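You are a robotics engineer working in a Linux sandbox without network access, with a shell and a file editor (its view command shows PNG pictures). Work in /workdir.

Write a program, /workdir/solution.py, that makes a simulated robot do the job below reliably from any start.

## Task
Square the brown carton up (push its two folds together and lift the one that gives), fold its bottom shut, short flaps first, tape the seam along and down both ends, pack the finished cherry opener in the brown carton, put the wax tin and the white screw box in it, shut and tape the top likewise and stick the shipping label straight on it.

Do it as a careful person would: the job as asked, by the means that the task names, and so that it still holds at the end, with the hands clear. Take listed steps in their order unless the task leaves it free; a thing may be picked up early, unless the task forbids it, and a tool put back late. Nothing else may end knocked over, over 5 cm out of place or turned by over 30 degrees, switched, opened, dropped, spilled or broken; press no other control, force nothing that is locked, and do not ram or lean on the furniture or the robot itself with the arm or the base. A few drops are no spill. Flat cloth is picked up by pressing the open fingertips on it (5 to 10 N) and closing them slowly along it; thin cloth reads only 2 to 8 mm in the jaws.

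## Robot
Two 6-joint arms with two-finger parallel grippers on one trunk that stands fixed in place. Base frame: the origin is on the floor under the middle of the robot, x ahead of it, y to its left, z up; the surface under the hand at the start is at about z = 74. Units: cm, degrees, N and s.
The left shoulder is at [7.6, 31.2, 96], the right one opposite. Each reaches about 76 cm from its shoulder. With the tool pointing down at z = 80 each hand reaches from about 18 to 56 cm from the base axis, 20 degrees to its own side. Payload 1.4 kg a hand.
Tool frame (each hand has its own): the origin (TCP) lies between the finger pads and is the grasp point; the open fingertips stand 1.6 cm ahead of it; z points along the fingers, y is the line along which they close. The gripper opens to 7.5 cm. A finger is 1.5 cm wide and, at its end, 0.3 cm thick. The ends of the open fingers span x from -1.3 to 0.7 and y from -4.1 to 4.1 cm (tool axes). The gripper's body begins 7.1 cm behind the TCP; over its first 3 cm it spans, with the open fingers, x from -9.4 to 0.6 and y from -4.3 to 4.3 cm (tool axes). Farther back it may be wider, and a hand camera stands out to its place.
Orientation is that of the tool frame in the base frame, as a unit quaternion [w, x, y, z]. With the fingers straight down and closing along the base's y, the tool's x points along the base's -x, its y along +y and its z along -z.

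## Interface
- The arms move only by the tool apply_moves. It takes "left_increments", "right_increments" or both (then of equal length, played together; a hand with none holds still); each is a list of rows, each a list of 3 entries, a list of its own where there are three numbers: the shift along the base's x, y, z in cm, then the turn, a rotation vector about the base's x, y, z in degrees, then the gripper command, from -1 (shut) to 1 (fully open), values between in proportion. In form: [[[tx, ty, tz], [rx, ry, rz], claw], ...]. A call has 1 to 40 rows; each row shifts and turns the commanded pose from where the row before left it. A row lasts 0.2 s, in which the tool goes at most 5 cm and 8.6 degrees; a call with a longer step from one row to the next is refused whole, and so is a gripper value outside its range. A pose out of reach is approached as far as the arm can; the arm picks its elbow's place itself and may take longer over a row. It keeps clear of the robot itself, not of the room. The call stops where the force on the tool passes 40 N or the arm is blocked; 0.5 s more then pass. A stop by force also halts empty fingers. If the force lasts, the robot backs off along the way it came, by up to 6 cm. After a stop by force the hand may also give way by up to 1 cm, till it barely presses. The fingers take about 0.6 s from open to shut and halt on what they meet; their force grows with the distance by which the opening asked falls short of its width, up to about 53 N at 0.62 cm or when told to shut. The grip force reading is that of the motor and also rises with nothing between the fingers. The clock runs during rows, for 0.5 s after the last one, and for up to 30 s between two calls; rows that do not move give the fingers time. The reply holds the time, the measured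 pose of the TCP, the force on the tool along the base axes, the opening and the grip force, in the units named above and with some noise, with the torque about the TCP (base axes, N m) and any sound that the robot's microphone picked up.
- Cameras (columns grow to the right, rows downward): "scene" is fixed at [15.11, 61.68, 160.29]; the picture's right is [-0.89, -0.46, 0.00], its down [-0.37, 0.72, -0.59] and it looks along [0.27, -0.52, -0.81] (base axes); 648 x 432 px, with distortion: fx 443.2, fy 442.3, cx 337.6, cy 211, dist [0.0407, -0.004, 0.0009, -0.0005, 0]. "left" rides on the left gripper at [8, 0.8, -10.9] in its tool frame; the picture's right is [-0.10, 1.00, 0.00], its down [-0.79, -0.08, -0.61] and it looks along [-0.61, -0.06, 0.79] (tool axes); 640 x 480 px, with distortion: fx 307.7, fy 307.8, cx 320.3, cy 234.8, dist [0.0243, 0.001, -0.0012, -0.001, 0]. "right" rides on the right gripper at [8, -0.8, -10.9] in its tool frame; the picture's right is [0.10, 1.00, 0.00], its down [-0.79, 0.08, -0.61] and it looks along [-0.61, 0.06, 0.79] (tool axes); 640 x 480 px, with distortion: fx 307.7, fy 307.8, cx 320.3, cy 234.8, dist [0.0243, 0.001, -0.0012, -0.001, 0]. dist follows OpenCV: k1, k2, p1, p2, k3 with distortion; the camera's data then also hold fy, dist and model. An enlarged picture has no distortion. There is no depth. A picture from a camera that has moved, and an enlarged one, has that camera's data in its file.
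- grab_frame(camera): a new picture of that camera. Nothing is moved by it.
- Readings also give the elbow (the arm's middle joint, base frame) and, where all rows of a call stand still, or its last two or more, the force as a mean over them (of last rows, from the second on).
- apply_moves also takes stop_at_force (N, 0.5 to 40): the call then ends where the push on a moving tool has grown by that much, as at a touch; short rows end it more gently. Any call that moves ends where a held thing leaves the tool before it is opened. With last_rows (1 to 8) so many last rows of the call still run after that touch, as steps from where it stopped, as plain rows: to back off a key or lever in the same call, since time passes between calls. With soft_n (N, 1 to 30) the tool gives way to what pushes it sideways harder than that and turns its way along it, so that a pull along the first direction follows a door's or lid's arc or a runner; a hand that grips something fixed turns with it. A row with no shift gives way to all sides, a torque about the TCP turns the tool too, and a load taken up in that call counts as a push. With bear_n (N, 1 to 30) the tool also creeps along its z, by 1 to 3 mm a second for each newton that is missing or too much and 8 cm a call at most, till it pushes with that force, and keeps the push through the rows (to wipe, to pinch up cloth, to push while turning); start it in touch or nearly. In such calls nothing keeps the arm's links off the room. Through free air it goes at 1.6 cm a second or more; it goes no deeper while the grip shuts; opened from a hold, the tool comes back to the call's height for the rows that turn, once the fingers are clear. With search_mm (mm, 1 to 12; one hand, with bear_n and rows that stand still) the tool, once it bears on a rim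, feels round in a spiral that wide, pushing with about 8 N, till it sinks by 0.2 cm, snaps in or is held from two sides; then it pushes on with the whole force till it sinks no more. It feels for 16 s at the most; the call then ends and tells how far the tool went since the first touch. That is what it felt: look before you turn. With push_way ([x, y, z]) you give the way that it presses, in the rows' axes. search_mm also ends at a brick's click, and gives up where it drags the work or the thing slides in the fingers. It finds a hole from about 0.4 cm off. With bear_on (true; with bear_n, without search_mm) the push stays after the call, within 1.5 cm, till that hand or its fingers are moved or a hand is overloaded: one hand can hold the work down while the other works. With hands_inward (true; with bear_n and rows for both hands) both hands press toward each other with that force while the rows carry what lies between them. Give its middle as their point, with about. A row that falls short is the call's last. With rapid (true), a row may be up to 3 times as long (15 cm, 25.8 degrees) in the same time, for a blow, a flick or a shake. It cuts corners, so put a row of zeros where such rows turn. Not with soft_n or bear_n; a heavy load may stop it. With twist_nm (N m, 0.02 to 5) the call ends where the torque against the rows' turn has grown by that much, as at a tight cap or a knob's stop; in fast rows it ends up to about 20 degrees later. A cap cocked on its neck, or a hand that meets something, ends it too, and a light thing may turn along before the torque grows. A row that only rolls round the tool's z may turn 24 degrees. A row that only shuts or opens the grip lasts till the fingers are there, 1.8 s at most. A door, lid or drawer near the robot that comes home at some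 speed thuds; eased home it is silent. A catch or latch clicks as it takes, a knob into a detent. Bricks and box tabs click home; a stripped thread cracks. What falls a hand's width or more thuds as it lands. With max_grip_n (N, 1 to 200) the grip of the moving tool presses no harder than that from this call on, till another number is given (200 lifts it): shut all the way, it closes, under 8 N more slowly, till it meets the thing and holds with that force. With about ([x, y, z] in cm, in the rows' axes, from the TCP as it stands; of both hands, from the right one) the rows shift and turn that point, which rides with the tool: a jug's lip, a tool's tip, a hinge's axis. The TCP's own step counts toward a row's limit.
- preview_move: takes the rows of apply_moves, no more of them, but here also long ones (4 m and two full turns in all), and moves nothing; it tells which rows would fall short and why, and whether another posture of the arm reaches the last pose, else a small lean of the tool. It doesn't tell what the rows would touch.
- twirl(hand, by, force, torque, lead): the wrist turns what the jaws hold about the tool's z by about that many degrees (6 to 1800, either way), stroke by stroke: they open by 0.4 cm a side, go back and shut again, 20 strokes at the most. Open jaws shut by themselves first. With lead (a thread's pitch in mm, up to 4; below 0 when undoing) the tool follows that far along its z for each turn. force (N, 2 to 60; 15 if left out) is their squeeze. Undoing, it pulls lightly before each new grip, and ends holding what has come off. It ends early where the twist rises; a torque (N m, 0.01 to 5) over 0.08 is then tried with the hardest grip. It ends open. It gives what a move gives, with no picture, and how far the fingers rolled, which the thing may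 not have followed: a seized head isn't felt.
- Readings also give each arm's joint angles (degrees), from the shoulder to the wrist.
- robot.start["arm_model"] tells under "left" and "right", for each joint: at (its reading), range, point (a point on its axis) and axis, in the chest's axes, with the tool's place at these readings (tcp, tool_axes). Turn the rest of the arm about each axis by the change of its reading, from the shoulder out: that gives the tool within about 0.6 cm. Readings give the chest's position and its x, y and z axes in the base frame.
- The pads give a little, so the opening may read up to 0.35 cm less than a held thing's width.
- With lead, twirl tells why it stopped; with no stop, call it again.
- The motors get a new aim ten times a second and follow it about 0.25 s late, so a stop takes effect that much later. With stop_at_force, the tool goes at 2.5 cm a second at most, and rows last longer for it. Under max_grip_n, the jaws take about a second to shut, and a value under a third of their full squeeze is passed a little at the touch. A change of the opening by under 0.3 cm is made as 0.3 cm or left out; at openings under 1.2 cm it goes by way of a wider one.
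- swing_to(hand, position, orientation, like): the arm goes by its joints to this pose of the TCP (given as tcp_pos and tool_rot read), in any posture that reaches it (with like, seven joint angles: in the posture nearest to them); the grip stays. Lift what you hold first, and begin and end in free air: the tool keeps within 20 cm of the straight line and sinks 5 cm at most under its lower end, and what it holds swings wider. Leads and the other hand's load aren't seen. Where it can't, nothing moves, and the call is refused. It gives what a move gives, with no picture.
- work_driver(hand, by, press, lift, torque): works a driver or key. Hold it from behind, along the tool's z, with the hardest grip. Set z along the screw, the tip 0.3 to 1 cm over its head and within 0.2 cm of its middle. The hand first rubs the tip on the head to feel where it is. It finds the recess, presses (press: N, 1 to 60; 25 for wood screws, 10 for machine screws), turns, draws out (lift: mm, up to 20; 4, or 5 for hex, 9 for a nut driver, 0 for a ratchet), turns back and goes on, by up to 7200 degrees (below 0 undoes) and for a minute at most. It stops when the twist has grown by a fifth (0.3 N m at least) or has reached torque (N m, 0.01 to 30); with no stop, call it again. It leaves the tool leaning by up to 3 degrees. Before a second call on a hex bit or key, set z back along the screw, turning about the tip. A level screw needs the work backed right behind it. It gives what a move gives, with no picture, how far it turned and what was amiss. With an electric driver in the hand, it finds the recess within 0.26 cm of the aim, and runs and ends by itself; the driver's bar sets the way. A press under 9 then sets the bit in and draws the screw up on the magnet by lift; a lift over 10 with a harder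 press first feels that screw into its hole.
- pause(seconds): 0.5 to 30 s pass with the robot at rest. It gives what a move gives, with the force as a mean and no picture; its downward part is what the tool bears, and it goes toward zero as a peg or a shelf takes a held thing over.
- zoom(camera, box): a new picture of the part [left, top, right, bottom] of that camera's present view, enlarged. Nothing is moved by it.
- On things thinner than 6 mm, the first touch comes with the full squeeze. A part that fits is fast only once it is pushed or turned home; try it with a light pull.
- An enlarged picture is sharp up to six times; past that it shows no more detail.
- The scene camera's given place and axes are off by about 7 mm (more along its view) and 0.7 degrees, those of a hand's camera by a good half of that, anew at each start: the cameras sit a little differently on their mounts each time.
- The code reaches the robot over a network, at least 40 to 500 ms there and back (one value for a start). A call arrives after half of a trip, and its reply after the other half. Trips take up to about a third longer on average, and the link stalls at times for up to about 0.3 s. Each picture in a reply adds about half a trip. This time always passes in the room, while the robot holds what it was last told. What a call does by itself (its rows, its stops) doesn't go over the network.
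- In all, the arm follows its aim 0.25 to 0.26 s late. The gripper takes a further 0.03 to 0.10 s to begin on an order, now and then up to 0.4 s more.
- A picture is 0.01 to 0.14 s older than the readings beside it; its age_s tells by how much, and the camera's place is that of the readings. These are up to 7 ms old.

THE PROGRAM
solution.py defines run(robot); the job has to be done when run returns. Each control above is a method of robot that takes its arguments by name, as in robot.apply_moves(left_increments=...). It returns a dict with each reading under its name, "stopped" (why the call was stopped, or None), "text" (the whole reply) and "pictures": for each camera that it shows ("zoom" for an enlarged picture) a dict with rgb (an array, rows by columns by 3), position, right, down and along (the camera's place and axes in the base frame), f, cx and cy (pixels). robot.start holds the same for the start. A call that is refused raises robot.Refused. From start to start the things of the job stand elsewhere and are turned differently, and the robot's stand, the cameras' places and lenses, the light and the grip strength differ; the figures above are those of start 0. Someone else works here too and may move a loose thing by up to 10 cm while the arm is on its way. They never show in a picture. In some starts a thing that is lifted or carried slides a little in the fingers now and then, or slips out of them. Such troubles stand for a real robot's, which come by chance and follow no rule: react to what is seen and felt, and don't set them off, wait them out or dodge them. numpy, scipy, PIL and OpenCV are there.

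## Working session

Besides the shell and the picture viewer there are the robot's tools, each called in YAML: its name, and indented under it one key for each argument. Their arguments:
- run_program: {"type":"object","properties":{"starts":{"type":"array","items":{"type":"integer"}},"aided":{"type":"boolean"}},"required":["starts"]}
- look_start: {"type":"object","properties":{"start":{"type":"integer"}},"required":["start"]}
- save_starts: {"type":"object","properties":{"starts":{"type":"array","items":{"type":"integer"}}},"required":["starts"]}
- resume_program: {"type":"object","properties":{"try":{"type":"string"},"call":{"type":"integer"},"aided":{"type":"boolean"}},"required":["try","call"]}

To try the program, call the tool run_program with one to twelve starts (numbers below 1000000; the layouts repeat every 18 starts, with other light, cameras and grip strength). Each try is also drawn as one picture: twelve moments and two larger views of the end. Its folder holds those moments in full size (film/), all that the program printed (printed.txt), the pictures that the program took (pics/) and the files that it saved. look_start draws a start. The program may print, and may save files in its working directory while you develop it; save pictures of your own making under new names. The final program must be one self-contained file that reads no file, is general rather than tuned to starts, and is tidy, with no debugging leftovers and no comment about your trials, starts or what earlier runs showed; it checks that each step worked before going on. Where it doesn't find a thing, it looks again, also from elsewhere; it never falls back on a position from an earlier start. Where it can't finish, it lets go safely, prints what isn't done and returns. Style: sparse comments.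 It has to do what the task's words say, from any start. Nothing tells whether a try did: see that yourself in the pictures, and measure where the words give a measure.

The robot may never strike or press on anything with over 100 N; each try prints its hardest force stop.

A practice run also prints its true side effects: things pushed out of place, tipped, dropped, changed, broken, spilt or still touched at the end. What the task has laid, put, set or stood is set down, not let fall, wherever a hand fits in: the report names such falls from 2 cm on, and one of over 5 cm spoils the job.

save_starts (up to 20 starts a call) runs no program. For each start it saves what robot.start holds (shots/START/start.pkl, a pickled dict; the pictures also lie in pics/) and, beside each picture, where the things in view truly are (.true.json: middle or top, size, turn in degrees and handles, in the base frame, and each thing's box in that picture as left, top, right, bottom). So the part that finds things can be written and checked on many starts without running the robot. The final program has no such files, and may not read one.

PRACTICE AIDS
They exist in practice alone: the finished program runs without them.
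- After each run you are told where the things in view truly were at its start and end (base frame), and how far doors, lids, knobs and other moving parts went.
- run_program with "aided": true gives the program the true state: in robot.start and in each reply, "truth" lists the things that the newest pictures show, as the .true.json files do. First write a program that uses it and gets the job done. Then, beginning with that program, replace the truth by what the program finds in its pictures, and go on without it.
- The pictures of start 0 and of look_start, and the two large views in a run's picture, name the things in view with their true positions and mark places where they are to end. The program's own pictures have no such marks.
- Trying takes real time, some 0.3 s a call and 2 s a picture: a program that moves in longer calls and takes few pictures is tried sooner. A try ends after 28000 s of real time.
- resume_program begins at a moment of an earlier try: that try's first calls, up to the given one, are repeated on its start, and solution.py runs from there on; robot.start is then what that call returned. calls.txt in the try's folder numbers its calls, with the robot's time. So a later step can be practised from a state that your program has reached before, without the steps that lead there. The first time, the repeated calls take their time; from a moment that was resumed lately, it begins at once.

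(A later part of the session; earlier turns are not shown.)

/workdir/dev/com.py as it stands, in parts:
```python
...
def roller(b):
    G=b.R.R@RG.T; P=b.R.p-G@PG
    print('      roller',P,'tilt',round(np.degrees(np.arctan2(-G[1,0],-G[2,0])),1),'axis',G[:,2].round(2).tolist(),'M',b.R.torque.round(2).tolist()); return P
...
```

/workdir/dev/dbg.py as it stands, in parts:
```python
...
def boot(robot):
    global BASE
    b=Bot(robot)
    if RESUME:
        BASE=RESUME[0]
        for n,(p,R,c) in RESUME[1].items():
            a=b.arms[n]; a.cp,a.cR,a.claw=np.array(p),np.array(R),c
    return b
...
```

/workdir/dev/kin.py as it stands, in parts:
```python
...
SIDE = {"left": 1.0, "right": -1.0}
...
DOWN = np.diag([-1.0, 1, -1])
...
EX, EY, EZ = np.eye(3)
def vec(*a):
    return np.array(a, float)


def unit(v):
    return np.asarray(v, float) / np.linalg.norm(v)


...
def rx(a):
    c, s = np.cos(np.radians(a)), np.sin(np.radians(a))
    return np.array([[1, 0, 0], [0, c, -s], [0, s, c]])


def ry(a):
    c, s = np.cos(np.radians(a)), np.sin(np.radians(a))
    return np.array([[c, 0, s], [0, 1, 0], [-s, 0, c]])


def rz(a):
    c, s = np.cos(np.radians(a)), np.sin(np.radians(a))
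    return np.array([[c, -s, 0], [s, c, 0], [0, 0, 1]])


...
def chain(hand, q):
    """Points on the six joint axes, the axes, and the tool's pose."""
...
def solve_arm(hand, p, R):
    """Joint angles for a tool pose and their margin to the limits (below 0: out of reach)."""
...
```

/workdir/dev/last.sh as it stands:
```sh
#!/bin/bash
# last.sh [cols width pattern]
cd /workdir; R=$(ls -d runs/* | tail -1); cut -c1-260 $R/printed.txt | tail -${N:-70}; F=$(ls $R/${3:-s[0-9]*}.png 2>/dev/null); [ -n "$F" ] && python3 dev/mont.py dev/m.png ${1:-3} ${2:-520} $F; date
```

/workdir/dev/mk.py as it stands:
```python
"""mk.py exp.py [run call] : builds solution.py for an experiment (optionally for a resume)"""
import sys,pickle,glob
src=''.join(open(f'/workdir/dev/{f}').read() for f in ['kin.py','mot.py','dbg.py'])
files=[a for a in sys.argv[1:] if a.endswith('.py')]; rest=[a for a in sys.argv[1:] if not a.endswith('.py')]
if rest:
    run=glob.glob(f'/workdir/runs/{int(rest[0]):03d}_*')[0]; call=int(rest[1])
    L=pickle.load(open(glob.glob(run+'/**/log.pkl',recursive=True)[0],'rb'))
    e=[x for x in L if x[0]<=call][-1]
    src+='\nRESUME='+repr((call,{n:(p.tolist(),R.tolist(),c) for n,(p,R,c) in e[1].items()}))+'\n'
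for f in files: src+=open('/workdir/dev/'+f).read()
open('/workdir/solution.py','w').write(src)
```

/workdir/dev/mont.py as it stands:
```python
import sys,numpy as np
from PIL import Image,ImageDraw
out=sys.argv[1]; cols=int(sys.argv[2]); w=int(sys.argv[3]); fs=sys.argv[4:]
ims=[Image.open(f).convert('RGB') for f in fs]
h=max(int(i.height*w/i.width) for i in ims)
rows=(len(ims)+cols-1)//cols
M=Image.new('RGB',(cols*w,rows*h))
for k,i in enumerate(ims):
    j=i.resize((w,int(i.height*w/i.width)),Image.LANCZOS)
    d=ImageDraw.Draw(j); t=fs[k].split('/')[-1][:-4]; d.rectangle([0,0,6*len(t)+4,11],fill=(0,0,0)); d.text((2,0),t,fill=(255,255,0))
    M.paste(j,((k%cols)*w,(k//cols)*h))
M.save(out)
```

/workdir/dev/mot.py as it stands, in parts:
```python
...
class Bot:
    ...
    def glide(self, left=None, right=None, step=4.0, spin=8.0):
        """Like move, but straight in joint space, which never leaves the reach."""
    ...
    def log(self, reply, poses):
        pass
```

resume_program:
  try: "045_start9"
  call: 257
  aided: true

```text
start 9: the program ran to its end; ended at 641 s after 74 calls; force stops 0; side effects: tape gun is still touched; picture: runs/046_start9/film.png
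truly, at the start (base frame, cm): brown carton middle [39.5, 12.2, 74.2], turned -90.0 degrees; finished cherry opener middle [39.0, 39.0, 76.0], turned 180.0 degrees; brown carton inside top [34.0, 12.2, 82.6], turned -90.0 degrees; wax tin middle [60.0, 28.4, 75.1], turned 12.0 degrees; white screw box middle [68.7, 40.5, 75.0], turned -148.0 degrees; shipping label middle [64.5, -29.0, 81.5], turned -90.0 degrees; brown carton back bottom flap middle [29.2, -4.2, 75.1], turned to 0.0 degrees (shut 90.0, open 0.0); brown carton back wall middle [39.5, -4.2, 75.1], turned to 178.0 degrees (shut 90.0, open 0.0); brown carton front bottom flap middle [29.2, 12.2, 74.2], turned to 0.0 degrees (shut 90.0, open 0.0); brown carton back top flap middle [49.8, -4.2, 75.1], turned to 0.0 degrees (shut 90.0, open 0.0); brown carton left bottom flap middle [29.6, 19.0, 74.9], turned to 0.0 degrees (shut 90.0, open 0.0); wax rag middle [53.5, 69.3, 90.1], its own corners [[42.7, 79.8, 90.1], [42.8, 59.1, 90.1], [63.7, 59.1, 90.1], [63.6, 79.9, 90.1]], 100% lying open; brown carton left wall middle [39.5, 19.0, 74.9], turned to 2.0 degrees (shut 90.0, open 0.0); brown carton front top flap middle [49.8, 12.2, 74.2], turned to 0.0 degrees (shut 90.0, open 0.0); blue tape gun middle [40.4, -32.6, 76.9], turned 10.0 degrees; brown carton left top flap middle [49.4, 19.0, 74.9], turned to 0.0 degrees (shut 90.0, open 0.0)
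truly, at the end (base frame, cm): brown carton middle [29.2, 2.4, 88.4], turned -93.0 degrees; finished cherry opener middle [39.0, 39.0, 76.0], turned 180.0 degrees; brown carton inside top [37.6, 2.0, 93.9], turned -93.0 degrees; wax tin middle [60.0, 28.4, 75.1], turned 12.0 degrees; white screw box middle [68.7, 40.5, 75.0], turned -148.0 degrees; shipping label middle [64.5, -29.0, 81.5], turned -90.0 degrees; brown carton right bottom flap middle [37.2, -9.4, 93.6], turned to 96.1 degrees (shut 90.0, open 0.0); brown carton right wall middle [36.8, -13.5, 88.4], turned to 87.6 degrees (shut 90.0, open 0.0); blue tape gun middle [38.7, 30.4, 122.4], turned 72.0 degrees; brown carton back bottom flap middle [41.8, 1.1, 94.4], turned to 90.4 degrees (shut 90.0, open 0.0); brown carton front bottom flap middle [33.4, 2.2, 94.4], turned to 90.3 degrees (shut 90.0, open 0.0); brown carton right top flap middle [36.8, -13.5, 78.5], turned to 0.5 degrees (shut 90.0, open 0.0); brown carton back wall middle [46.0, 0.9, 88.4], turned to 92.4 degrees (shut 90.0, open 0.0); brown carton back top flap middle [45.9, 0.9, 78.1], turned to 1.5 degrees (shut 90.0, open 0.0); brown carton front top flap middle [29.2, 2.4, 78.1], turned to -0.3 degrees (shut 90.0, open 0.0); brown carton left bottom flap middle [38.0, 12.6, 93.9], turned to 92.3 degrees (shut 90.0, open 0.0)
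truly, parts that move: brown carton back bottom flap turns from 90 (shut) to 0 (open) degrees: 0 at the start, 0 to 90.4 on the way, 90.4 at the end; brown carton back wall turns from 90 (shut) to 0 (open) degrees: 178 at the start, 92.3 to 178 on the way, 92.4 at the end; brown carton front bottom flap turns from 90 (shut) to 0 (open) degrees: 0 at the start, 0 to 90.4 on the way, 90.3 at the end; brown carton back top flap turns from 90 (shut) to 0 (open) degrees: 0 at the start, 0 to 1.5 on the way, 1.5 at the end; brown carton left bottom flap turns from 90 (shut) to 0 (open) degrees: 0 at the start, 0 to 92.4 on the way, 92.3 at the end; brown carton left wall turns from 90 (shut) to 0 (open) degrees: 2 at the start, 2 to 87.7 on the way, 87.6 at the end; brown carton front top flap turns from 90 (shut) to 0 (open) degrees: 0 at the start, -1.4 to 3.3 on the way, -0.3 at the end; brown carton left top flap turns from 90 (shut) to 0 (open) degrees: 0 at the start, 0 to 0.9 on the way, 0.8 at the end
```

```bash
cd /workdir; N=130 dev/last.sh 1 640 | cut -c1-170
```

```text
    -> C[29.1, 2.4, 88.4] y-93.0 t90 lw=88 lb=92 rb=96 fb=90 bb=90 lt=1 ft=0 
262 (2.0, 9.7, 2, 0, 6) meas [ 1.5 10.1  1.5] true [ 2.2 11.9  1.3] ax [-1.6  2.5] felt [ 1.1  0.2 -2.1] 
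265 (1.6, 9.7, 2, 0, 6) meas [ 0.9 10.4  1.5] true [ 1.5 12.2  1.3] ax [-1.8  1.7] felt [ 1.4  0.2 -1.9] 
268 (1.2, 9.7, 2, 0, 6) meas [ 0.5 10.2  1.5] true [ 1.2 12.   1.3] ax [-1.9  2.3] felt [ 2.   0.3 -2.3] rip
270 (1.2, 8.5, 2, 1, 6) meas [0.6 8.2 1.6] true [ 1.3 10.2  1.3] ax [-2.4  2.2] felt [ 1.7 -0.4 -2.2] 
272 (1.2, 7, 2, 1, 6) meas [0.6 7.  1.6] true [1.5 8.9 1.3] ax [-2.7  2.7] felt [ 1.6 -0.4 -1.7] 
274 (1.2, 5.5, 2, 1, 6) meas [0.8 5.3 1.6] true [1.7 7.1 1.3] ax [-2.7  2.8] felt [ 0.8 -0.4 -1.3] 
276 (1.2, 4, 2, 1, 6) meas [0.7 3.8 1.6] true [1.6 5.9 1.3] ax [-2.7  2.7] felt [ 0.9 -0.3 -1.4] 
278 (1.2, 2.5, 2, 1, 6) meas [0.7 2.4 1.6] true [1.6 4.4 1.3] ax [-2.6  2.7] felt [ 1.3 -0.4 -1.5] 
280 (1.2, 1, 2, 1, 6) meas [0.7 1.  1.6] true [1.5 3.  1.3] ax [-2.7  2.7] felt [ 1.2 -0.3 -1.3] 
282 (1.2, -1, 2, 1, 6) meas [ 0.7 -1.   1.6] true [1.5 1.2 1.3] ax [-2.6  2.7] felt [ 1.2 -0.4 -1.2] snap
284 (1.2, -3, 2, 1, 6) meas [ 0.7 -3.1  1.7] true [ 1.6 -1.1  1.3] ax [-2.7  2.7] felt [ 1.2 -0.3 -0.8] 
286 (0, -3, 13, 0, 0) meas [-0.2 -3.3 13.1] true [ 0.5 -1.6 12.6] ax [-1.6  3.3] felt [1.4 0.5 3.5] 
291 (0, 17, -4, 0, 0) meas [-0.3 16.9 -4. ] true [ 0.3 18.5 -4.7] ax [-1.4  3.1] felt [1.5 0.2 2.7] 
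293 (0, 14.4, -4, 0, 0) meas [-0.5 14.4 -4.3] true [ 0.  16.3 -4.9] ax [-1.6  3. ] felt [1.2 0.4 3.2] 
295 (0, 14.4, -4, 1.5, 0) meas [-0.5 14.2 -4.1] true [-0.1 16.3 -4.8] ax [-1.5  2.4] felt [ 1.7 -1.   2.7] 
297 (0, 14.4, -4, 2.5, 0) meas [-0.5 14.  -4.1] true [ 0.2 16.3 -4.8] ax [-1.2  3.1] felt [ 1.4 -2.1  2.8] 
299 (0, 14.4, -4, 3.5, 0) meas [-0.5 14.  -4. ] true [ 0.2 16.3 -4.8] ax [-1.4  3. ] felt [ 1.7 -3.1  2.5] 
301 (0, 14.4, -4, 4.5, 0) meas [-0.4 13.8 -4. ] true [ 0.1 16.3 -4.8] ax [-1.7  2.9] felt [ 1.6 -3.9  2.7] rip
303 (0, 14.4, -5, 4.5, 0) meas [-0.1 13.9 -4.6] true [ 0.5 16.3 -5.3] ax [-1.7  3.6] felt [ 2.4 -4.2  1.4] 
305 (0, 14.4, -6, 4.5, 0) meas [-0.1 13.8 -5.6] true [ 0.4 16.2 -6.3] ax [-1.4  3.1] felt [ 2.1 -4.1  1.7] 
307 (0, 14.4, -7, 4.5, 0) meas [-0.  13.8 -6.5] true [ 0.4 16.3 -7.3] ax [-1.3  3. ] felt [ 2.1 -4.2  1.6] 
309 (0, 14.4, -5, 4.5, 0) meas [-0.1 13.8 -4.9] true [ 0.5 16.3 -5.6] ax [-1.5  3.7] felt [ 0.5 -3.8  3.3] 
311 (0, 14.4, -3, 4.5, 0) meas [-0.2 13.8 -3.1] true [ 0.5 16.3 -3.8] ax [-1.8  3.5] felt [ 0.1 -3.7  3.9] rip
313 (0, 14.4, -1, 4.5, 0) meas [-0.1 13.8 -1. ] true [ 0.2 16.3 -1.8] ax [-1.6  3. ] felt [-0.  -3.7  3.9] rip
315 (0, 14.4, 0, 4.5, 0) meas [-0.2 13.7 -0.1] true [ 0.2 16.3 -0.8] ax [-1.6  3. ] felt [ 0.1 -3.7  3.9] 
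317 (0, 14.4, 1, 4.5, 0) meas [0.4 9.9 2.6] true [ 1.2 10.7  1.9] ax [-3.9  6.3] felt [ 1.  -1.1  3.3] rip
319 (0, 15, 3, 0, 0) meas [-0.4 14.6  3.1] true [ 0.3 16.3  2.4] ax [-1.5  3.7] felt [1.6 0.4 2.6] 
321 (0, 12, 3, 0, 0) meas [-0.3 11.7  2.9] true [ 0.4 13.4  2.5] ax [-1.7  3.2] felt [1.4 0.5 3.1] 
323 (0, 12, 2, 0, 6) meas [-1.  12.6  1.5] true [-0.3 14.4  1.3] ax [-1.9  1.7] felt [ 3.8  0.4 -3.4] 
325 (0, 9, 2, 1, 6) meas [-0.7  9.2  1.5] true [ 0.  11.3  1.3] ax [-2.4  2.1] felt [ 2.  -0.5 -2. ] rip
327 (0, 9, 13, 0, 0) meas [-0.2  8.5 13.3] true [ 0.4 10.3 12.9] ax [-1.6  3.3] felt [2.3 0.6 2.6] snap
    -> 331 a C[29.2, 2.4, 88.4] y-93.0 t90 lw=88 lb=92 rb=96 fb=90 bb=90 lt=1 ft=-0 
                                                                                                                                                                          
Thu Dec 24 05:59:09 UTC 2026
```

View /workdir/dev/m.png

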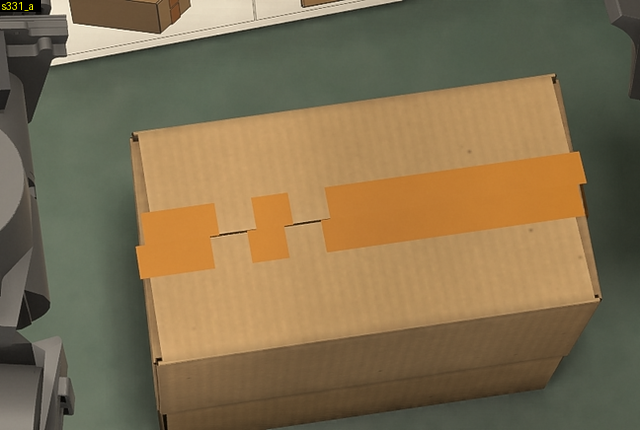

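```bash
cd /workdir/dev
cat > s4.py <<'EOF'
from coll import *
GV=lambda t: rx(-t)@np.column_stack([-EZ,-EY,-EX])
for top in (94.8,87):
  for phi in (15,30,45):
    rg=ry(-phi)@DOWN; pg=vec(-20,3.45,0)
    for xc,yc,yaw in ((34,0,0),(34,8,0),(42,0,0),(34,4,-15),(34,4,15)):
        Y=rz(yaw); o=[]
        for v,z,ts in ((-16.6,-5,range(-80,10,5)),(-15,1.2,(-30,)),(-7,1.2,(-30,)),(2,1.2,(-30,)),(-15,1.2,range(30,75,5)),(2,1.2,range(30,75,5)),(15,1.2,range(30,75,5))):
            r=[(solve_arm('right',vec(xc,yc,top)+Y@vec(0,v,z)+Y@GV(t)@pg,Y@GV(t)@rg)[1],t) for t in ts]
            m,t=max(r); o.append(f'{m:4.0f}@{t}')
        print(top,phi,xc,yc,yaw,*o)
EOF
python3 s4.py
```

```text
94.8 15 34 0 0  -11@-60  -31@-30  -22@-30  -15@-30  -42@70  -27@70  -23@30
94.8 15 34 8 0  -10@-50  -22@-30  -15@-30   -9@-30  -47@30  -24@45  -70@30
94.8 15 42 0 0   -3@-65  -31@-30  -26@-30  -21@-30   -9@70  -29@70  -47@30
94.8 15 34 4 -15   14@-15   14@-30   15@-30   14@-30  -13@30  -41@30 -101@30
94.8 15 34 4 15   -2@-65  -35@-30  -29@-30  -24@-30   -6@70  -23@70  -46@70
94.8 30 34 0 0   -9@-75  -36@-30  -20@-30   -9@-30  -10@55  -17@30  -65@30
94.8 30 34 8 0   -8@-60  -20@-30  -10@-30   -2@-30   -9@40  -38@30 -108@30
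94.8 30 42 0 0    3@-75  -36@-30  -26@-30  -17@-30  -40@70  -24@40  -65@30
94.8 30 34 4 -15   19@0   14@-30   20@-30   22@-30  -27@30  -53@30 -123@30
94.8 30 34 4 15   -1@-80  -42@-30  -31@-30  -21@-30  -57@30  -23@55  -41@30
94.8 45 34 0 0  -24@-80  -47@-30  -25@-30   -9@-30  -11@30  -37@30  -92@30
94.8 45 34 8 0   -9@-80  -25@-30  -10@-30   -1@-30  -21@30  -67@30 -135@30
94.8 45 42 0 0  -16@-80  -44@-30  -30@-30  -18@-30  -18@50  -35@30  -99@30
94.8 45 34 4 -15   13@-5    4@-30   15@-30   19@-30  -41@30  -75@30 -144@30
94.8 45 34 4 15  -50@5  -54@-30  -37@-30  -23@-30  -17@60  -25@30  -77@30
87 15 34 0 0  -25@-40  -31@-30  -22@-30  -15@-30  -42@70  -22@70  -20@35
87 15 34 8 0  -17@-40  -22@-30  -15@-30   -9@-30  -47@30  -22@50  -53@30
87 15 42 0 0  -15@-50  -31@-30  -26@-30  -21@-30   -9@70  -29@70  -47@30
87 15 34 4 -15   14@-10   13@-30   15@-30   14@-30    4@30  -34@30  -86@30
87 15 34 4 15  -15@-55  -35@-30  -29@-30  -24@-30   -6@70  -23@70  -46@70
87 30 34 0 0  -20@-70  -36@-30  -20@-30   -9@-30   -5@60   -3@35  -44@30
87 30 34 8 0  -15@-50  -20@-30  -10@-30   -2@-30   -3@50  -19@30  -90@30
87 30 42 0 0  -11@-65  -36@-30  -26@-30  -17@-30  -40@70  -20@50  -45@30
87 30 34 4 -15   20@5   14@-30   20@-30   22@-30   -8@30  -38@30 -106@30
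87 30 34 4 15   -8@-75  -42@-30  -31@-30  -21@-30  -57@30  -20@60  -20@30
87 45 34 0 0  -24@-80  -47@-30  -25@-30   -9@-30   -4@40  -31@30  -71@30
87 45 34 8 0  -16@5  -25@-30  -10@-30   -1@-30   -2@30  -44@30 -115@30
87 45 42 0 0  -16@-80  -44@-30  -30@-30  -18@-30  -14@60  -18@30  -78@30
87 45 34 4 -15   16@5    4@-30   15@-30   19@-30  -18@30  -53@30 -125@30
87 45 34 4 15  -50@5  -54@-30  -37@-30  -23@-30  -10@65  -14@30  -54@30
```

```bash
cd /workdir/dev; cat > exp19.py <<'EOF'
QUIET=True; STRICT=False
def run(robot):
    b=boot(robot); rs=np.random.RandomState(3); out=[]
    park={n:chain(n,vec(25*SIDE[n]*(n=='left'),-10,90,40,0,0))[2:] for n in SIDE}
    b.glide(left=[park['left']],right=[park['right']])
    for n in SIDE:
        Q=[]; s=SIDE[n]
        while len(Q)<26:
            q=rs.uniform(vec(-5,-35,40,-70,-80,-110),vec(60,50,150,85,80,110))*vec(-s,1,1,1,1,1)
            pts,_,p,R=chain(n,q); eye=p+R@vec(8,0,-10.9)
            if unit(vec(48,8,74)-eye)@R@vec(-0.45,0,0.89)>0.92 and min(p[2],eye[2],pts[4,2]-5)>97 and min(p[0],pts[4,0],eye[0])>22 and abs(p[1])<30: Q.append(q)
        q=b.arms[n].q
        while Q:
            q=Q.pop(int(np.argmin([np.abs(x-q).sum() for x in Q]))); q0=b.arms[n].q
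            b.glide(**{n:[chain(n,q)[2:]]})
            r=robot.grab_frame(camera=n); pic=r['pictures'][n]; a=b.arms[n]
            out.append(dict(n=n,qc=q,q=a.q,q0=q0,p=a.p,R=a.R,pic={k:v for k,v in pic.items() if k!='rgb'},truth=r['truth']))
        b.glide(**{n:[park[n]]})
    pickle.dump(out,open('cal.pkl','wb'))
    print(out[0]['pic'])
EOF
cd ..; python3 dev/mk.py com.py exp19.py
```

```text
(no output)
```

run_program:
  starts: [17,35,53]
  aided: true

```text
start 17: the program ran to its end; ended at 137 s after 107 calls; force stops 0; side effects: none; picture: runs/047_start17/film.png
truly, at the start (base frame, cm): brown carton middle [39.5, 2.2, 74.2], turned -90.0 degrees; finished cherry opener middle [39.0, 29.0, 76.0], turned 180.0 degrees; brown carton inside top [34.0, 2.2, 82.6], turned -90.0 degrees; wax tin middle [58.8, 35.8, 75.1], turned -170.0 degrees; white screw box middle [69.3, 25.4, 75.0], turned 140.0 degrees; shipping label middle [64.5, -39.0, 81.5], turned -90.0 degrees; brown carton back bottom flap middle [29.2, -14.2, 75.1], turned to 0.0 degrees (shut 90.0, open 0.0); brown carton back wall middle [39.5, -14.2, 75.1], turned to 178.0 degrees (shut 90.0, open 0.0); brown carton front bottom flap middle [29.2, 2.2, 74.2], turned to 0.0 degrees (shut 90.0, open 0.0); brown carton left wall middle [39.5, 9.0, 74.9], turned to 2.0 degrees (shut 90.0, open 0.0); brown carton left bottom flap middle [29.6, 9.0, 74.9], turned to 0.0 degrees (shut 90.0, open 0.0); brown carton back top flap middle [49.8, -14.2, 75.1], turned to 0.0 degrees (shut 90.0, open 0.0); brown carton left top flap middle [49.4, 9.0, 74.9], turned to 0.0 degrees (shut 90.0, open 0.0); brown carton front top flap middle [49.8, 2.2, 74.2], turned to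 0.0 degrees (shut 90.0, open 0.0); blue tape gun middle [40.4, -42.6, 76.9], turned 10.0 degrees; wax rag middle [53.5, 59.3, 90.1], its own corners [[42.7, 69.8, 90.1], [42.8, 49.1, 90.1], [63.7, 49.1, 90.1], [63.6, 69.9, 90.1]], 100% lying open
truly, at the end (base frame, cm): brown carton middle [39.5, 2.2, 74.2], turned -90.0 degrees; finished cherry opener middle [39.0, 29.0, 76.0], turned 180.0 degrees; brown carton inside top [34.0, 2.2, 82.6], turned -90.0 degrees; wax tin middle [58.8, 35.8, 75.1], turned -170.0 degrees; white screw box middle [69.3, 25.4, 75.0], turned 140.0 degrees; shipping label middle [64.5, -39.0, 81.5], turned -90.0 degrees; wax rag middle [53.5, 59.3, 90.1], its own corners [[42.7, 69.8, 90.1], [42.8, 49.1, 90.1], [63.7, 49.1, 90.1], [63.6, 69.9, 90.1]], 100% lying open; blue tape gun middle [40.4, -42.6, 76.9], turned 10.0 degrees; brown carton back top flap middle [49.8, -14.2, 75.1], turned to 0.0 degrees (shut 90.0, open 0.0); brown carton back wall middle [39.5, -14.2, 75.1], turned to 178.0 degrees (shut 90.0, open 0.0); bit block middle [73.8, 62.5, 91.5], turned -90.0 degrees
truly, parts that move: brown carton back bottom flap turns from 90 (shut) to 0 (open) degrees: 0 at the start, 0 to 0 on the way, 0 at the end; brown carton back wall turns from 90 (shut) to 0 (open) degrees: 178 at the start, 178 to 178 on the way, 178 at the end; brown carton front bottom flap turns from 90 (shut) to 0 (open) degrees: 0 at the start, 0 to 0 on the way, 0 at the end; brown carton left wall turns from 90 (shut) to 0 (open) degrees: 2 at the start, 2 to 2 on the way, 2 at the end; brown carton left bottom flap turns from 90 (shut) to 0 (open) degrees: 0 at the start, 0 to 0 on the way, 0 at the end; brown carton back top flap turns from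 90 (shut) to 0 (open) degrees: 0 at the start, 0 to 0 on the way, 0 at the end; brown carton left top flap turns from 90 (shut) to 0 (open) degrees: 0 at the start, 0 to 0 on the way, 0 at the end; brown carton front top flap turns from 90 (shut) to 0 (open) degrees: 0 at the start, 0 to 0 on the way, 0 at the end

start 35: the program ran to its end; ended at 132 s after 107 calls; force stops 0; side effects: none; picture: runs/047_start35/film.png
truly, at the start (base frame, cm): brown carton middle [39.5, 2.2, 74.2], turned -90.0 degrees; finished cherry opener middle [39.0, 29.0, 76.0], turned 180.0 degrees; brown carton inside top [34.0, 2.2, 82.6], turned -90.0 degrees; wax tin middle [58.8, 35.8, 75.1], turned -170.0 degrees; white screw box middle [69.3, 25.4, 75.0], turned 140.0 degrees; shipping label middle [64.5, -39.0, 81.5], turned -90.0 degrees; brown carton back bottom flap middle [29.2, -14.2, 75.1], turned to 0.0 degrees (shut 90.0, open 0.0); brown carton front bottom flap middle [29.2, 2.2, 74.2], turned to 0.0 degrees (shut 90.0, open 0.0); brown carton left wall middle [39.5, 9.0, 74.9], turned to 2.0 degrees (shut 90.0, open 0.0); brown carton left bottom flap middle [29.6, 9.0, 74.9], turned to 0.0 degrees (shut 90.0, open 0.0); brown carton back wall middle [39.5, -14.2, 75.1], turned to 178.0 degrees (shut 90.0, open 0.0); brown carton left top flap middle [49.4, 9.0, 74.9], turned to 0.0 degrees (shut 90.0, open 0.0); brown carton back top flap middle [49.8, -14.2, 75.1], turned to 0.0 degrees (shut 90.0, open 0.0); brown carton front top flap middle [49.8, 2.2, 74.2], turned to 0.0 degrees (shut 90.0, open 0.0); wax rag middle [53.5, 59.3, 90.1], its own corners [[42.7, 69.8, 90.1], [42.8, 49.1, 90.1], [63.7, 49.1, 90.1], [63.6, 69.9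, 90.1]], 100% lying open; blue tape gun middle [40.4, -42.6, 76.9], turned 10.0 degrees
truly, at the end (base frame, cm): brown carton middle [39.5, 2.2, 74.2], turned -90.0 degrees; finished cherry opener middle [39.0, 29.0, 76.0], turned 180.0 degrees; brown carton inside top [34.0, 2.2, 82.6], turned -90.0 degrees; wax tin middle [58.8, 35.8, 75.1], turned -170.0 degrees; white screw box middle [69.3, 25.4, 75.0], turned 140.0 degrees; shipping label middle [64.5, -39.0, 81.5], turned -90.0 degrees; wax rag middle [53.5, 59.3, 90.1], its own corners [[42.7, 69.8, 90.1], [42.8, 49.1, 90.1], [63.7, 49.1, 90.1], [63.6, 69.9, 90.1]], 100% lying open; blue tape gun middle [40.4, -42.6, 76.9], turned 10.0 degrees; ball-nose bit middle [73.8, 61.3, 94.1], turned 0.0 degrees; bit block middle [73.8, 62.5, 91.5], turned -90.0 degrees; brown carton back wall middle [39.5, -14.2, 75.1], turned to 178.0 degrees (shut 90.0, open 0.0); brown carton back top flap middle [49.8, -14.2, 75.1], turned to 0.0 degrees (shut 90.0, open 0.0)
truly, parts that move: brown carton back bottom flap turns from 90 (shut) to 0 (open) degrees: 0 at the start, 0 to 0 on the way, 0 at the end; brown carton front bottom flap turns from 90 (shut) to 0 (open) degrees: 0 at the start, 0 to 0 on the way, 0 at the end; brown carton left wall turns from 90 (shut) to 0 (open) degrees: 2 at the start, 2 to 2 on the way, 2 at the end; brown carton left bottom flap turns from 90 (shut) to 0 (open) degrees: 0 at the start, 0 to 0 on the way, 0 at the end; brown carton back wall turns from 90 (shut) to 0 (open) degrees: 178 at the start, 178 to 178 on the way, 178 at the end; brown carton left top flap turns from 90 (shut) to 0 (open) degrees: 0 at the start, 0 to 0 on the way, 0 at the end; brown carton back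 top flap turns from 90 (shut) to 0 (open) degrees: 0 at the start, 0 to 0 on the way, 0 at the end; brown carton front top flap turns from 90 (shut) to 0 (open) degrees: 0 at the start, 0 to 0 on the way, 0 at the end

start 53: the program ran to its end; ended at 130 s after 107 calls; force stops 0; side effects: none; picture: runs/047_start53/film.png
truly, at the start (base frame, cm): brown carton middle [39.5, 2.2, 74.2], turned -90.0 degrees; finished cherry opener middle [39.0, 29.0, 76.0], turned 180.0 degrees; brown carton inside top [34.0, 2.2, 82.6], turned -90.0 degrees; wax tin middle [58.8, 35.8, 75.1], turned -170.0 degrees; white screw box middle [69.3, 25.4, 75.0], turned 140.0 degrees; shipping label middle [64.5, -39.0, 81.5], turned -90.0 degrees; brown carton back bottom flap middle [29.2, -14.2, 75.1], turned to 0.0 degrees (shut 90.0, open 0.0); brown carton back wall middle [39.5, -14.2, 75.1], turned to 178.0 degrees (shut 90.0, open 0.0); brown carton front bottom flap middle [29.2, 2.2, 74.2], turned to 0.0 degrees (shut 90.0, open 0.0); wax rag middle [53.5, 59.3, 90.1], its own corners [[42.7, 69.8, 90.1], [42.8, 49.1, 90.1], [63.7, 49.1, 90.1], [63.6, 69.9, 90.1]], 100% lying open; brown carton back top flap middle [49.8, -14.2, 75.1], turned to 0.0 degrees (shut 90.0, open 0.0); brown carton left bottom flap middle [29.6, 9.0, 74.9], turned to 0.0 degrees (shut 90.0, open 0.0); brown carton left wall middle [39.5, 9.0, 74.9], turned to 2.0 degrees (shut 90.0, open 0.0); brown carton front top flap middle [49.8, 2.2, 74.2], turned to 0.0 degrees (shut 90.0, open 0.0); brown carton left top flap middle [49.4, 9.0, 74.9], turned to 0.0 degrees (shut 90.0, open 0.0); disc magnet middle [53.6, 84.6, 90.6], turned 0.0 degrees
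truly, at the end (base frame, cm): brown carton middle [39.5, 2.2, 74.2], turned -90.0 degrees; finished cherry opener middle [39.0, 29.0, 76.0], turned 180.0 degrees; brown carton inside top [34.0, 2.2, 82.6], turned -90.0 degrees; wax tin middle [58.8, 35.8, 75.1], turned -170.0 degrees; white screw box middle [69.3, 25.4, 75.0], turned 140.0 degrees; shipping label middle [64.5, -39.0, 81.5], turned -90.0 degrees; wax rag middle [53.5, 59.3, 90.1], its own corners [[42.7, 69.8, 90.1], [42.8, 49.1, 90.1], [63.7, 49.1, 90.1], [63.6, 69.9, 90.1]], 100% lying open; blue tape gun middle [40.4, -42.6, 76.9], turned 10.0 degrees; glue bottle middle [76.8, 52.0, 98.7], turned -90.0 degrees; ball-nose bit middle [73.8, 61.3, 94.1], turned 0.0 degrees; v-groove bit middle [73.8, 63.7, 93.9], turned 0.0 degrees; brown carton back wall middle [39.5, -14.2, 75.1], turned to 178.0 degrees (shut 90.0, open 0.0); brown carton back top flap middle [49.8, -14.2, 75.1], turned to 0.0 degrees (shut 90.0, open 0.0); end mill middle [73.8, 66.1, 94.1], turned 0.0 degrees; bit block middle [73.8, 62.5, 91.5], turned -90.0 degrees
truly, parts that move: brown carton back bottom flap turns from 90 (shut) to 0 (open) degrees: 0 at the start, 0 to 0 on the way, 0 at the end; brown carton back wall turns from 90 (shut) to 0 (open) degrees: 178 at the start, 178 to 178 on the way, 178 at the end; brown carton front bottom flap turns from 90 (shut) to 0 (open) degrees: 0 at the start, 0 to 0 on the way, 0 at the end; brown carton back top flap turns from 90 (shut) to 0 (open) degrees: 0 at the start, 0 to 0 on the way, 0 at the end; brown carton left bottom flap turns from 90 (shut) to 0 (open) degrees: 0 at the start, 0 to 0 on the way, 0 at the end; brown carton left wall turns from 90 (shut)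 to 0 (open) degrees: 2 at the start, 2 to 2 on the way, 2 at the end; brown carton front top flap turns from 90 (shut) to 0 (open) degrees: 0 at the start, 0 to 0 on the way, 0 at the end; brown carton left top flap turns from 90 (shut) to 0 (open) degrees: 0 at the start, 0 to 0 on the way, 0 at the end
```

```bash
cd /workdir; head -c 700 runs/047_start17/printed.txt; ls runs/047_start17/pics | head -4; cat > /tmp/h.py <<'EOF'
import pickle,json
from kin import *
np.set_printoptions(precision=1,suppress=True,linewidth=200)
D=pickle.load(open('/workdir/runs/047_start17/cal.pkl','rb'))
def proj(c,P):
    d=P-np.array(c['position']); x=d@c['right']/(d@c['along']); y=d@c['down']/(d@c['along']); k1,k2,p1,p2,_=c['dist']; r=x*x+y*y; f=1+k1*r+k2*r*r
    return np.c_[c['cx']+c['f']*(x*f+2*p1*x*y+p2*(r+2*x*x)),c['cy']+c['fy']*(y*f+p1*(r+2*y*y)+2*p2*x*y)]
K=np.array([[i,j,k] for i in(-.5,.5) for j in(-.5,.5) for k in(-.5,.5)])
for d in D[2:40:9]:
    for t in d['truth']:
        if 'size' in t and 'box' in t and len(t['size'])==3:
            uv=proj(d['pic'],t['centre']+(K*t['size'])@rz(t['yaw']).T); print(t['name'][:12],t['box'],np.r_[uv.min(0),uv.max(0)]-t['box'])
    print()
EOF
PYTHONPATH=dev python3 /tmp/h.py
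```

```text
{'position': array([ 28.8,  18.5, 109.6]), 'right': array([-0.3,  0.9, -0.4]), 'down': array([0.6, 0.5, 0.6]), 'along': array([ 0.7, -0. , -0.7]), 'f': 307.7, 'cx': 320.3, 'cy': 234.8, 'fy': 307.8, 'dist': array([ 0.,  0., -0., -0.,  0.]), 'model': 'radial', 'age_s': 0.022}
                                                                                                                                                                                                                                                                                                                                                                                                                                         000_left.json
000_left.png
000_right.json
000_right.png
```

```bash
cd /workdir; python3 - <<'EOF'
import pickle
D=pickle.load(open('/workdir/runs/047_start17/cal.pkl','rb'))
print(D[2]['truth'][:3])
EOF
ls runs/047_start17/pics | sed -n '5,12p'; ls runs/047_start17/pics | wc -l; python3 dev/mont.py dev/m.png 4 480 $(ls runs/047_start17/pics/*.png | sed -n '5p;12p;33p;44p') $(ls runs/047_start35/pics/*.png | sed -n '5p;12p') $(ls runs/047_start53/pics/*.png | sed -n '5p;12p')
```

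```text
[{'name': 'finished cherry opener', 'centre': [39.0, 29.0, 76.0], 'size': [28.0, 14.6, 4.1], 'yaw': 180.0, 'tilt': 0, 'foot_top_z': [74.0, 78.1], 'handles': [[35.5, 29.0, 77.2]]}, {'name': 'brown carton inside', 'top': [34.0, 2.2, 82.6], 'size': [28.8, 15.3], 'yaw': -90.0}, {'name': 'wax tin', 'centre': [58.8, 35.8, 75.1], 'size': [5.0, 5.0, 2.2], 'yaw': -170.0, 'tilt': 0, 'foot_top_z': [74.0, 76.2]}]
000_scene.json
000_scene.png
004_left.json
004_left.png
006_left.json
006_left.png
008_left.json
008_left.png
110
```

View /workdir/dev/m.png

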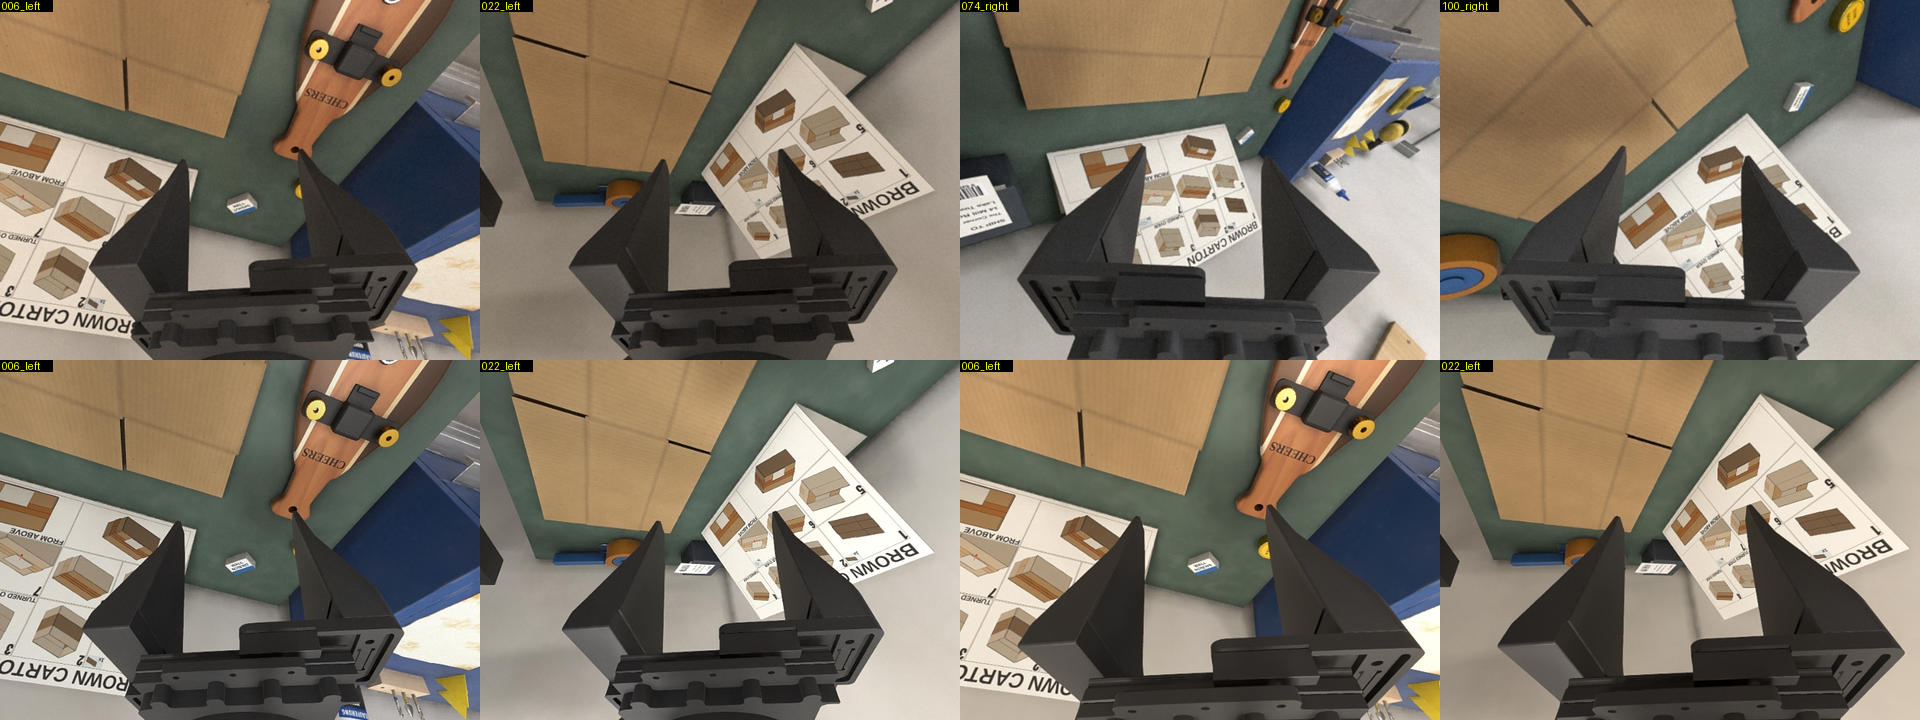

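```bash
cd /workdir; cat > /tmp/h.py <<'EOF'
import pickle,json,cv2
from kin import *
np.set_printoptions(precision=2,suppress=True,linewidth=200)
def proj(c,P):
    d=np.atleast_2d(P)-np.array(c['position']); z=d@c['along']; x=d@c['right']/z; y=d@c['down']/z; k1,k2,p1,p2,_=c['dist']; r=x*x+y*y; f=1+k1*r+k2*r*r
    return np.c_[c['cx']+c['f']*(x*f+2*p1*x*y+p2*(r+2*x*x)),c['cy']+c['fy']*(y*f+p1*(r+2*y*y)+2*p2*x*y)]
def col(c,P):
    u,v=proj(c,P)[0].astype(int); H,W=c['rgb'].shape[:2]
    if 4<u<W-4 and 4<v<H-4: return c['rgb'][v-3:v+4,u-3:u+4].mean((0,1))
ch=lambda c: vec(np.log(c[0]/c[1]),np.log(c[1]/c[2]),c[1])
A=[];M=[]
for s in range(36):
    S=pickle.load(open(f'shots/{s}/start.pkl','rb'))
    for n in ('left','right'):
        c=S['pictures'][n]; T={t['name']:t for t in json.load(open(f'shots/{s}/pics/000_{n}.true.json'))['things']}
        q=S[n+'_tool_rot']; R=Rot.from_quat(q[1:]+q[:1]).as_matrix(); p=np.array(S[n+'_tcp_pos'])
        M.append(np.r_[c['f'],c['rgb'].shape[:2],c['dist'][:2],np.abs(R.T@(c['position']-p)),np.abs(R.T@c['along'])])
        im=c['rgb'][330:,150:490].reshape(-1,3).astype(float); g=im[(im.max(1)<90)&(np.ptp(im,axis=1)<14)].mean(0)
        k=[ch(x) for x in (col(c,t['centre']) for nm,t in T.items() if 'carton' in nm and 'centre' in t) if x is not None and x[1]>80]
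        if k: A.append(np.r_[s,ch(g),np.median(k,0)])
A=np.array(A); M=np.array(M); print(M.min(0),M.max(0),np.percentile(M[:,0],[10,50,90]),sep='\n'); print(len(A),A.min(0),A.mean(0),A.max(0),A.std(0),sep='\n'); print((A[:,4:6]-A[:,1:3]).std(0))
EOF
PYTHONPATH=dev python3 /tmp/h.py; python3 dev/mont.py dev/m.png 6 320 shots/{0..23}/pics/000_right.png
```

```text
Traceback (most recent call last):
  File "/tmp/h.py", line 1, in <module>
    import pickle,json,cv2
ModuleNotFoundError: No module named 'cv2'
```

View /workdir/dev/m.png

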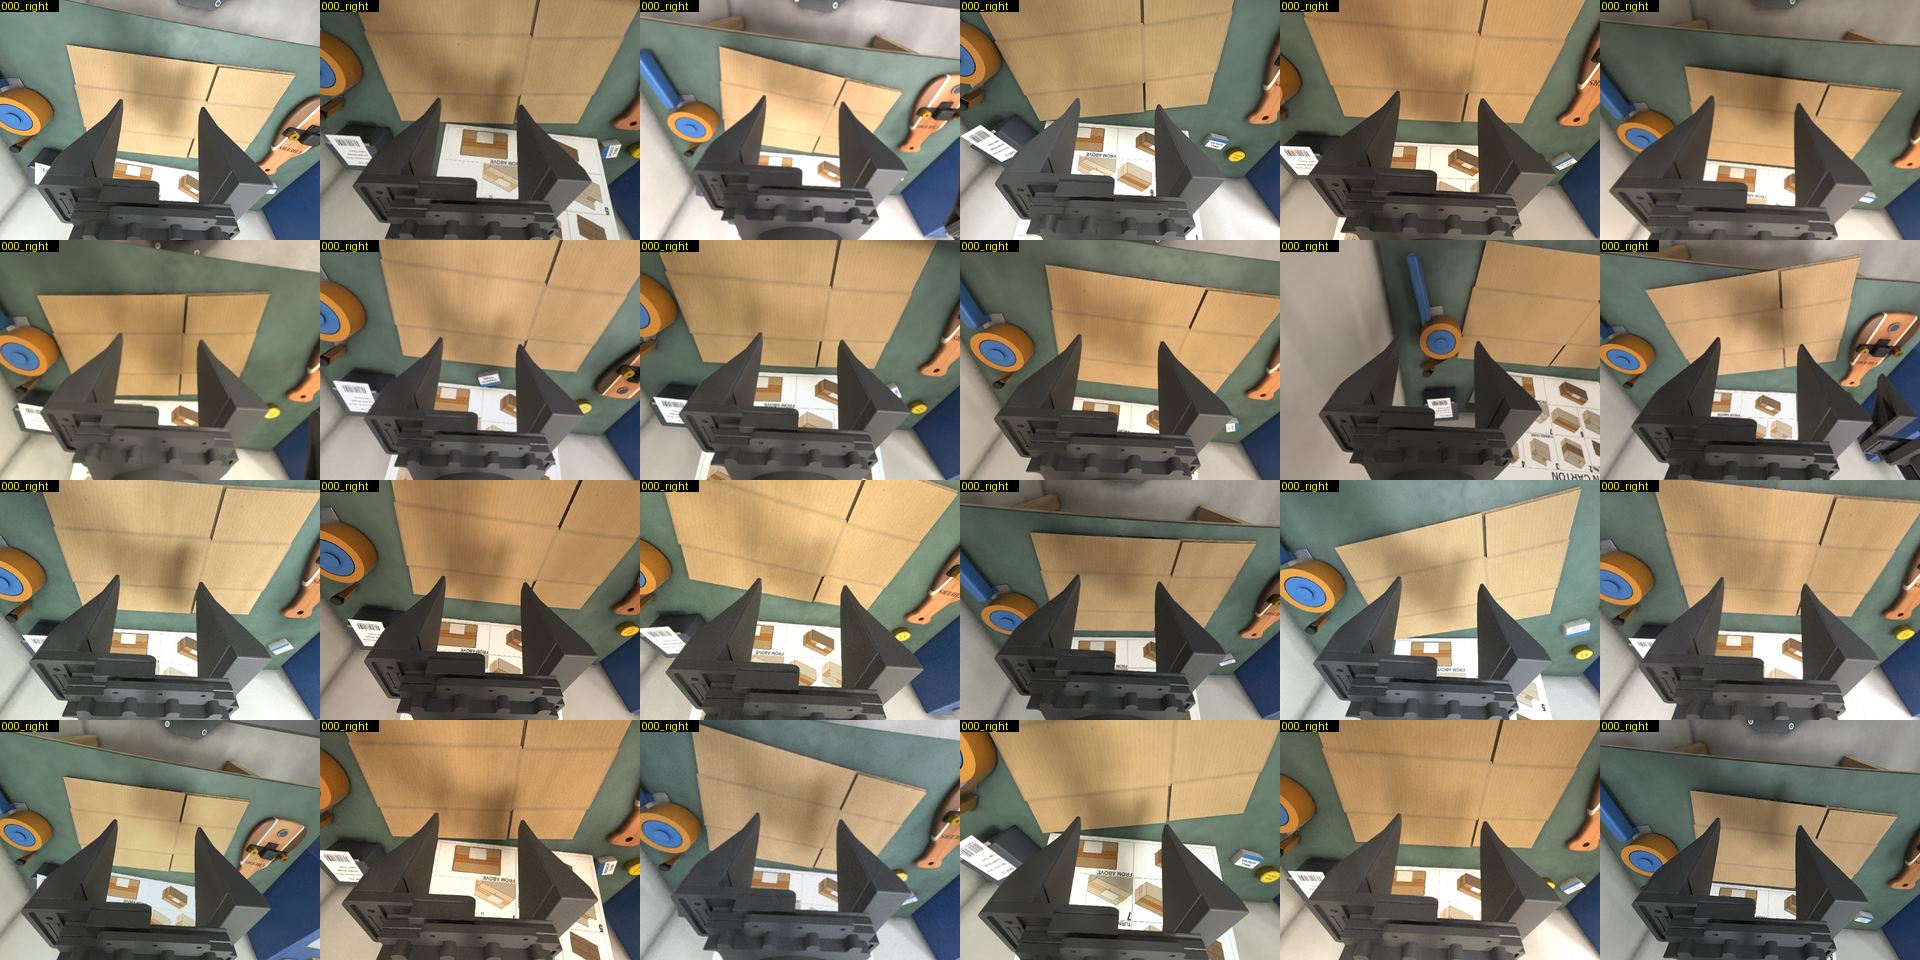

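```bash
cd /workdir; echo $PYTHONPATH; python3 -c "import cv2,sys;print(cv2.__version__,sys.version)"; printf '#!/bin/bash\nPYTHONPATH=$PYTHONPATH:/workdir/dev OMP_NUM_THREADS=1 OPENBLAS_NUM_THREADS=1 exec python3 "$@"\n' > dev/py; chmod +x dev/py; dev/py /tmp/h.py
```

```text
4.12.0 3.13.15 (main, Aug  5 2026, 12:25:43) [GCC 15.3.0]
[307.7  480.   640.     0.02   0.     7.86   0.66  10.85   0.61   0.06   0.79]
[307.7  480.   640.     0.02   0.     8.13   0.93  10.99   0.61   0.06   0.79]
[307.7 307.7 307.7]
68
[  0.    -0.06  -0.05  44.79   0.09   0.24 118.49]
[ 18.     0.03   0.04  58.9    0.2    0.35 159.75]
[ 35.     0.13   0.12  73.17   0.31   0.43 209.8 ]
[10.33  0.04  0.04  6.38  0.04  0.05 19.86]
[0.03 0.03]
```

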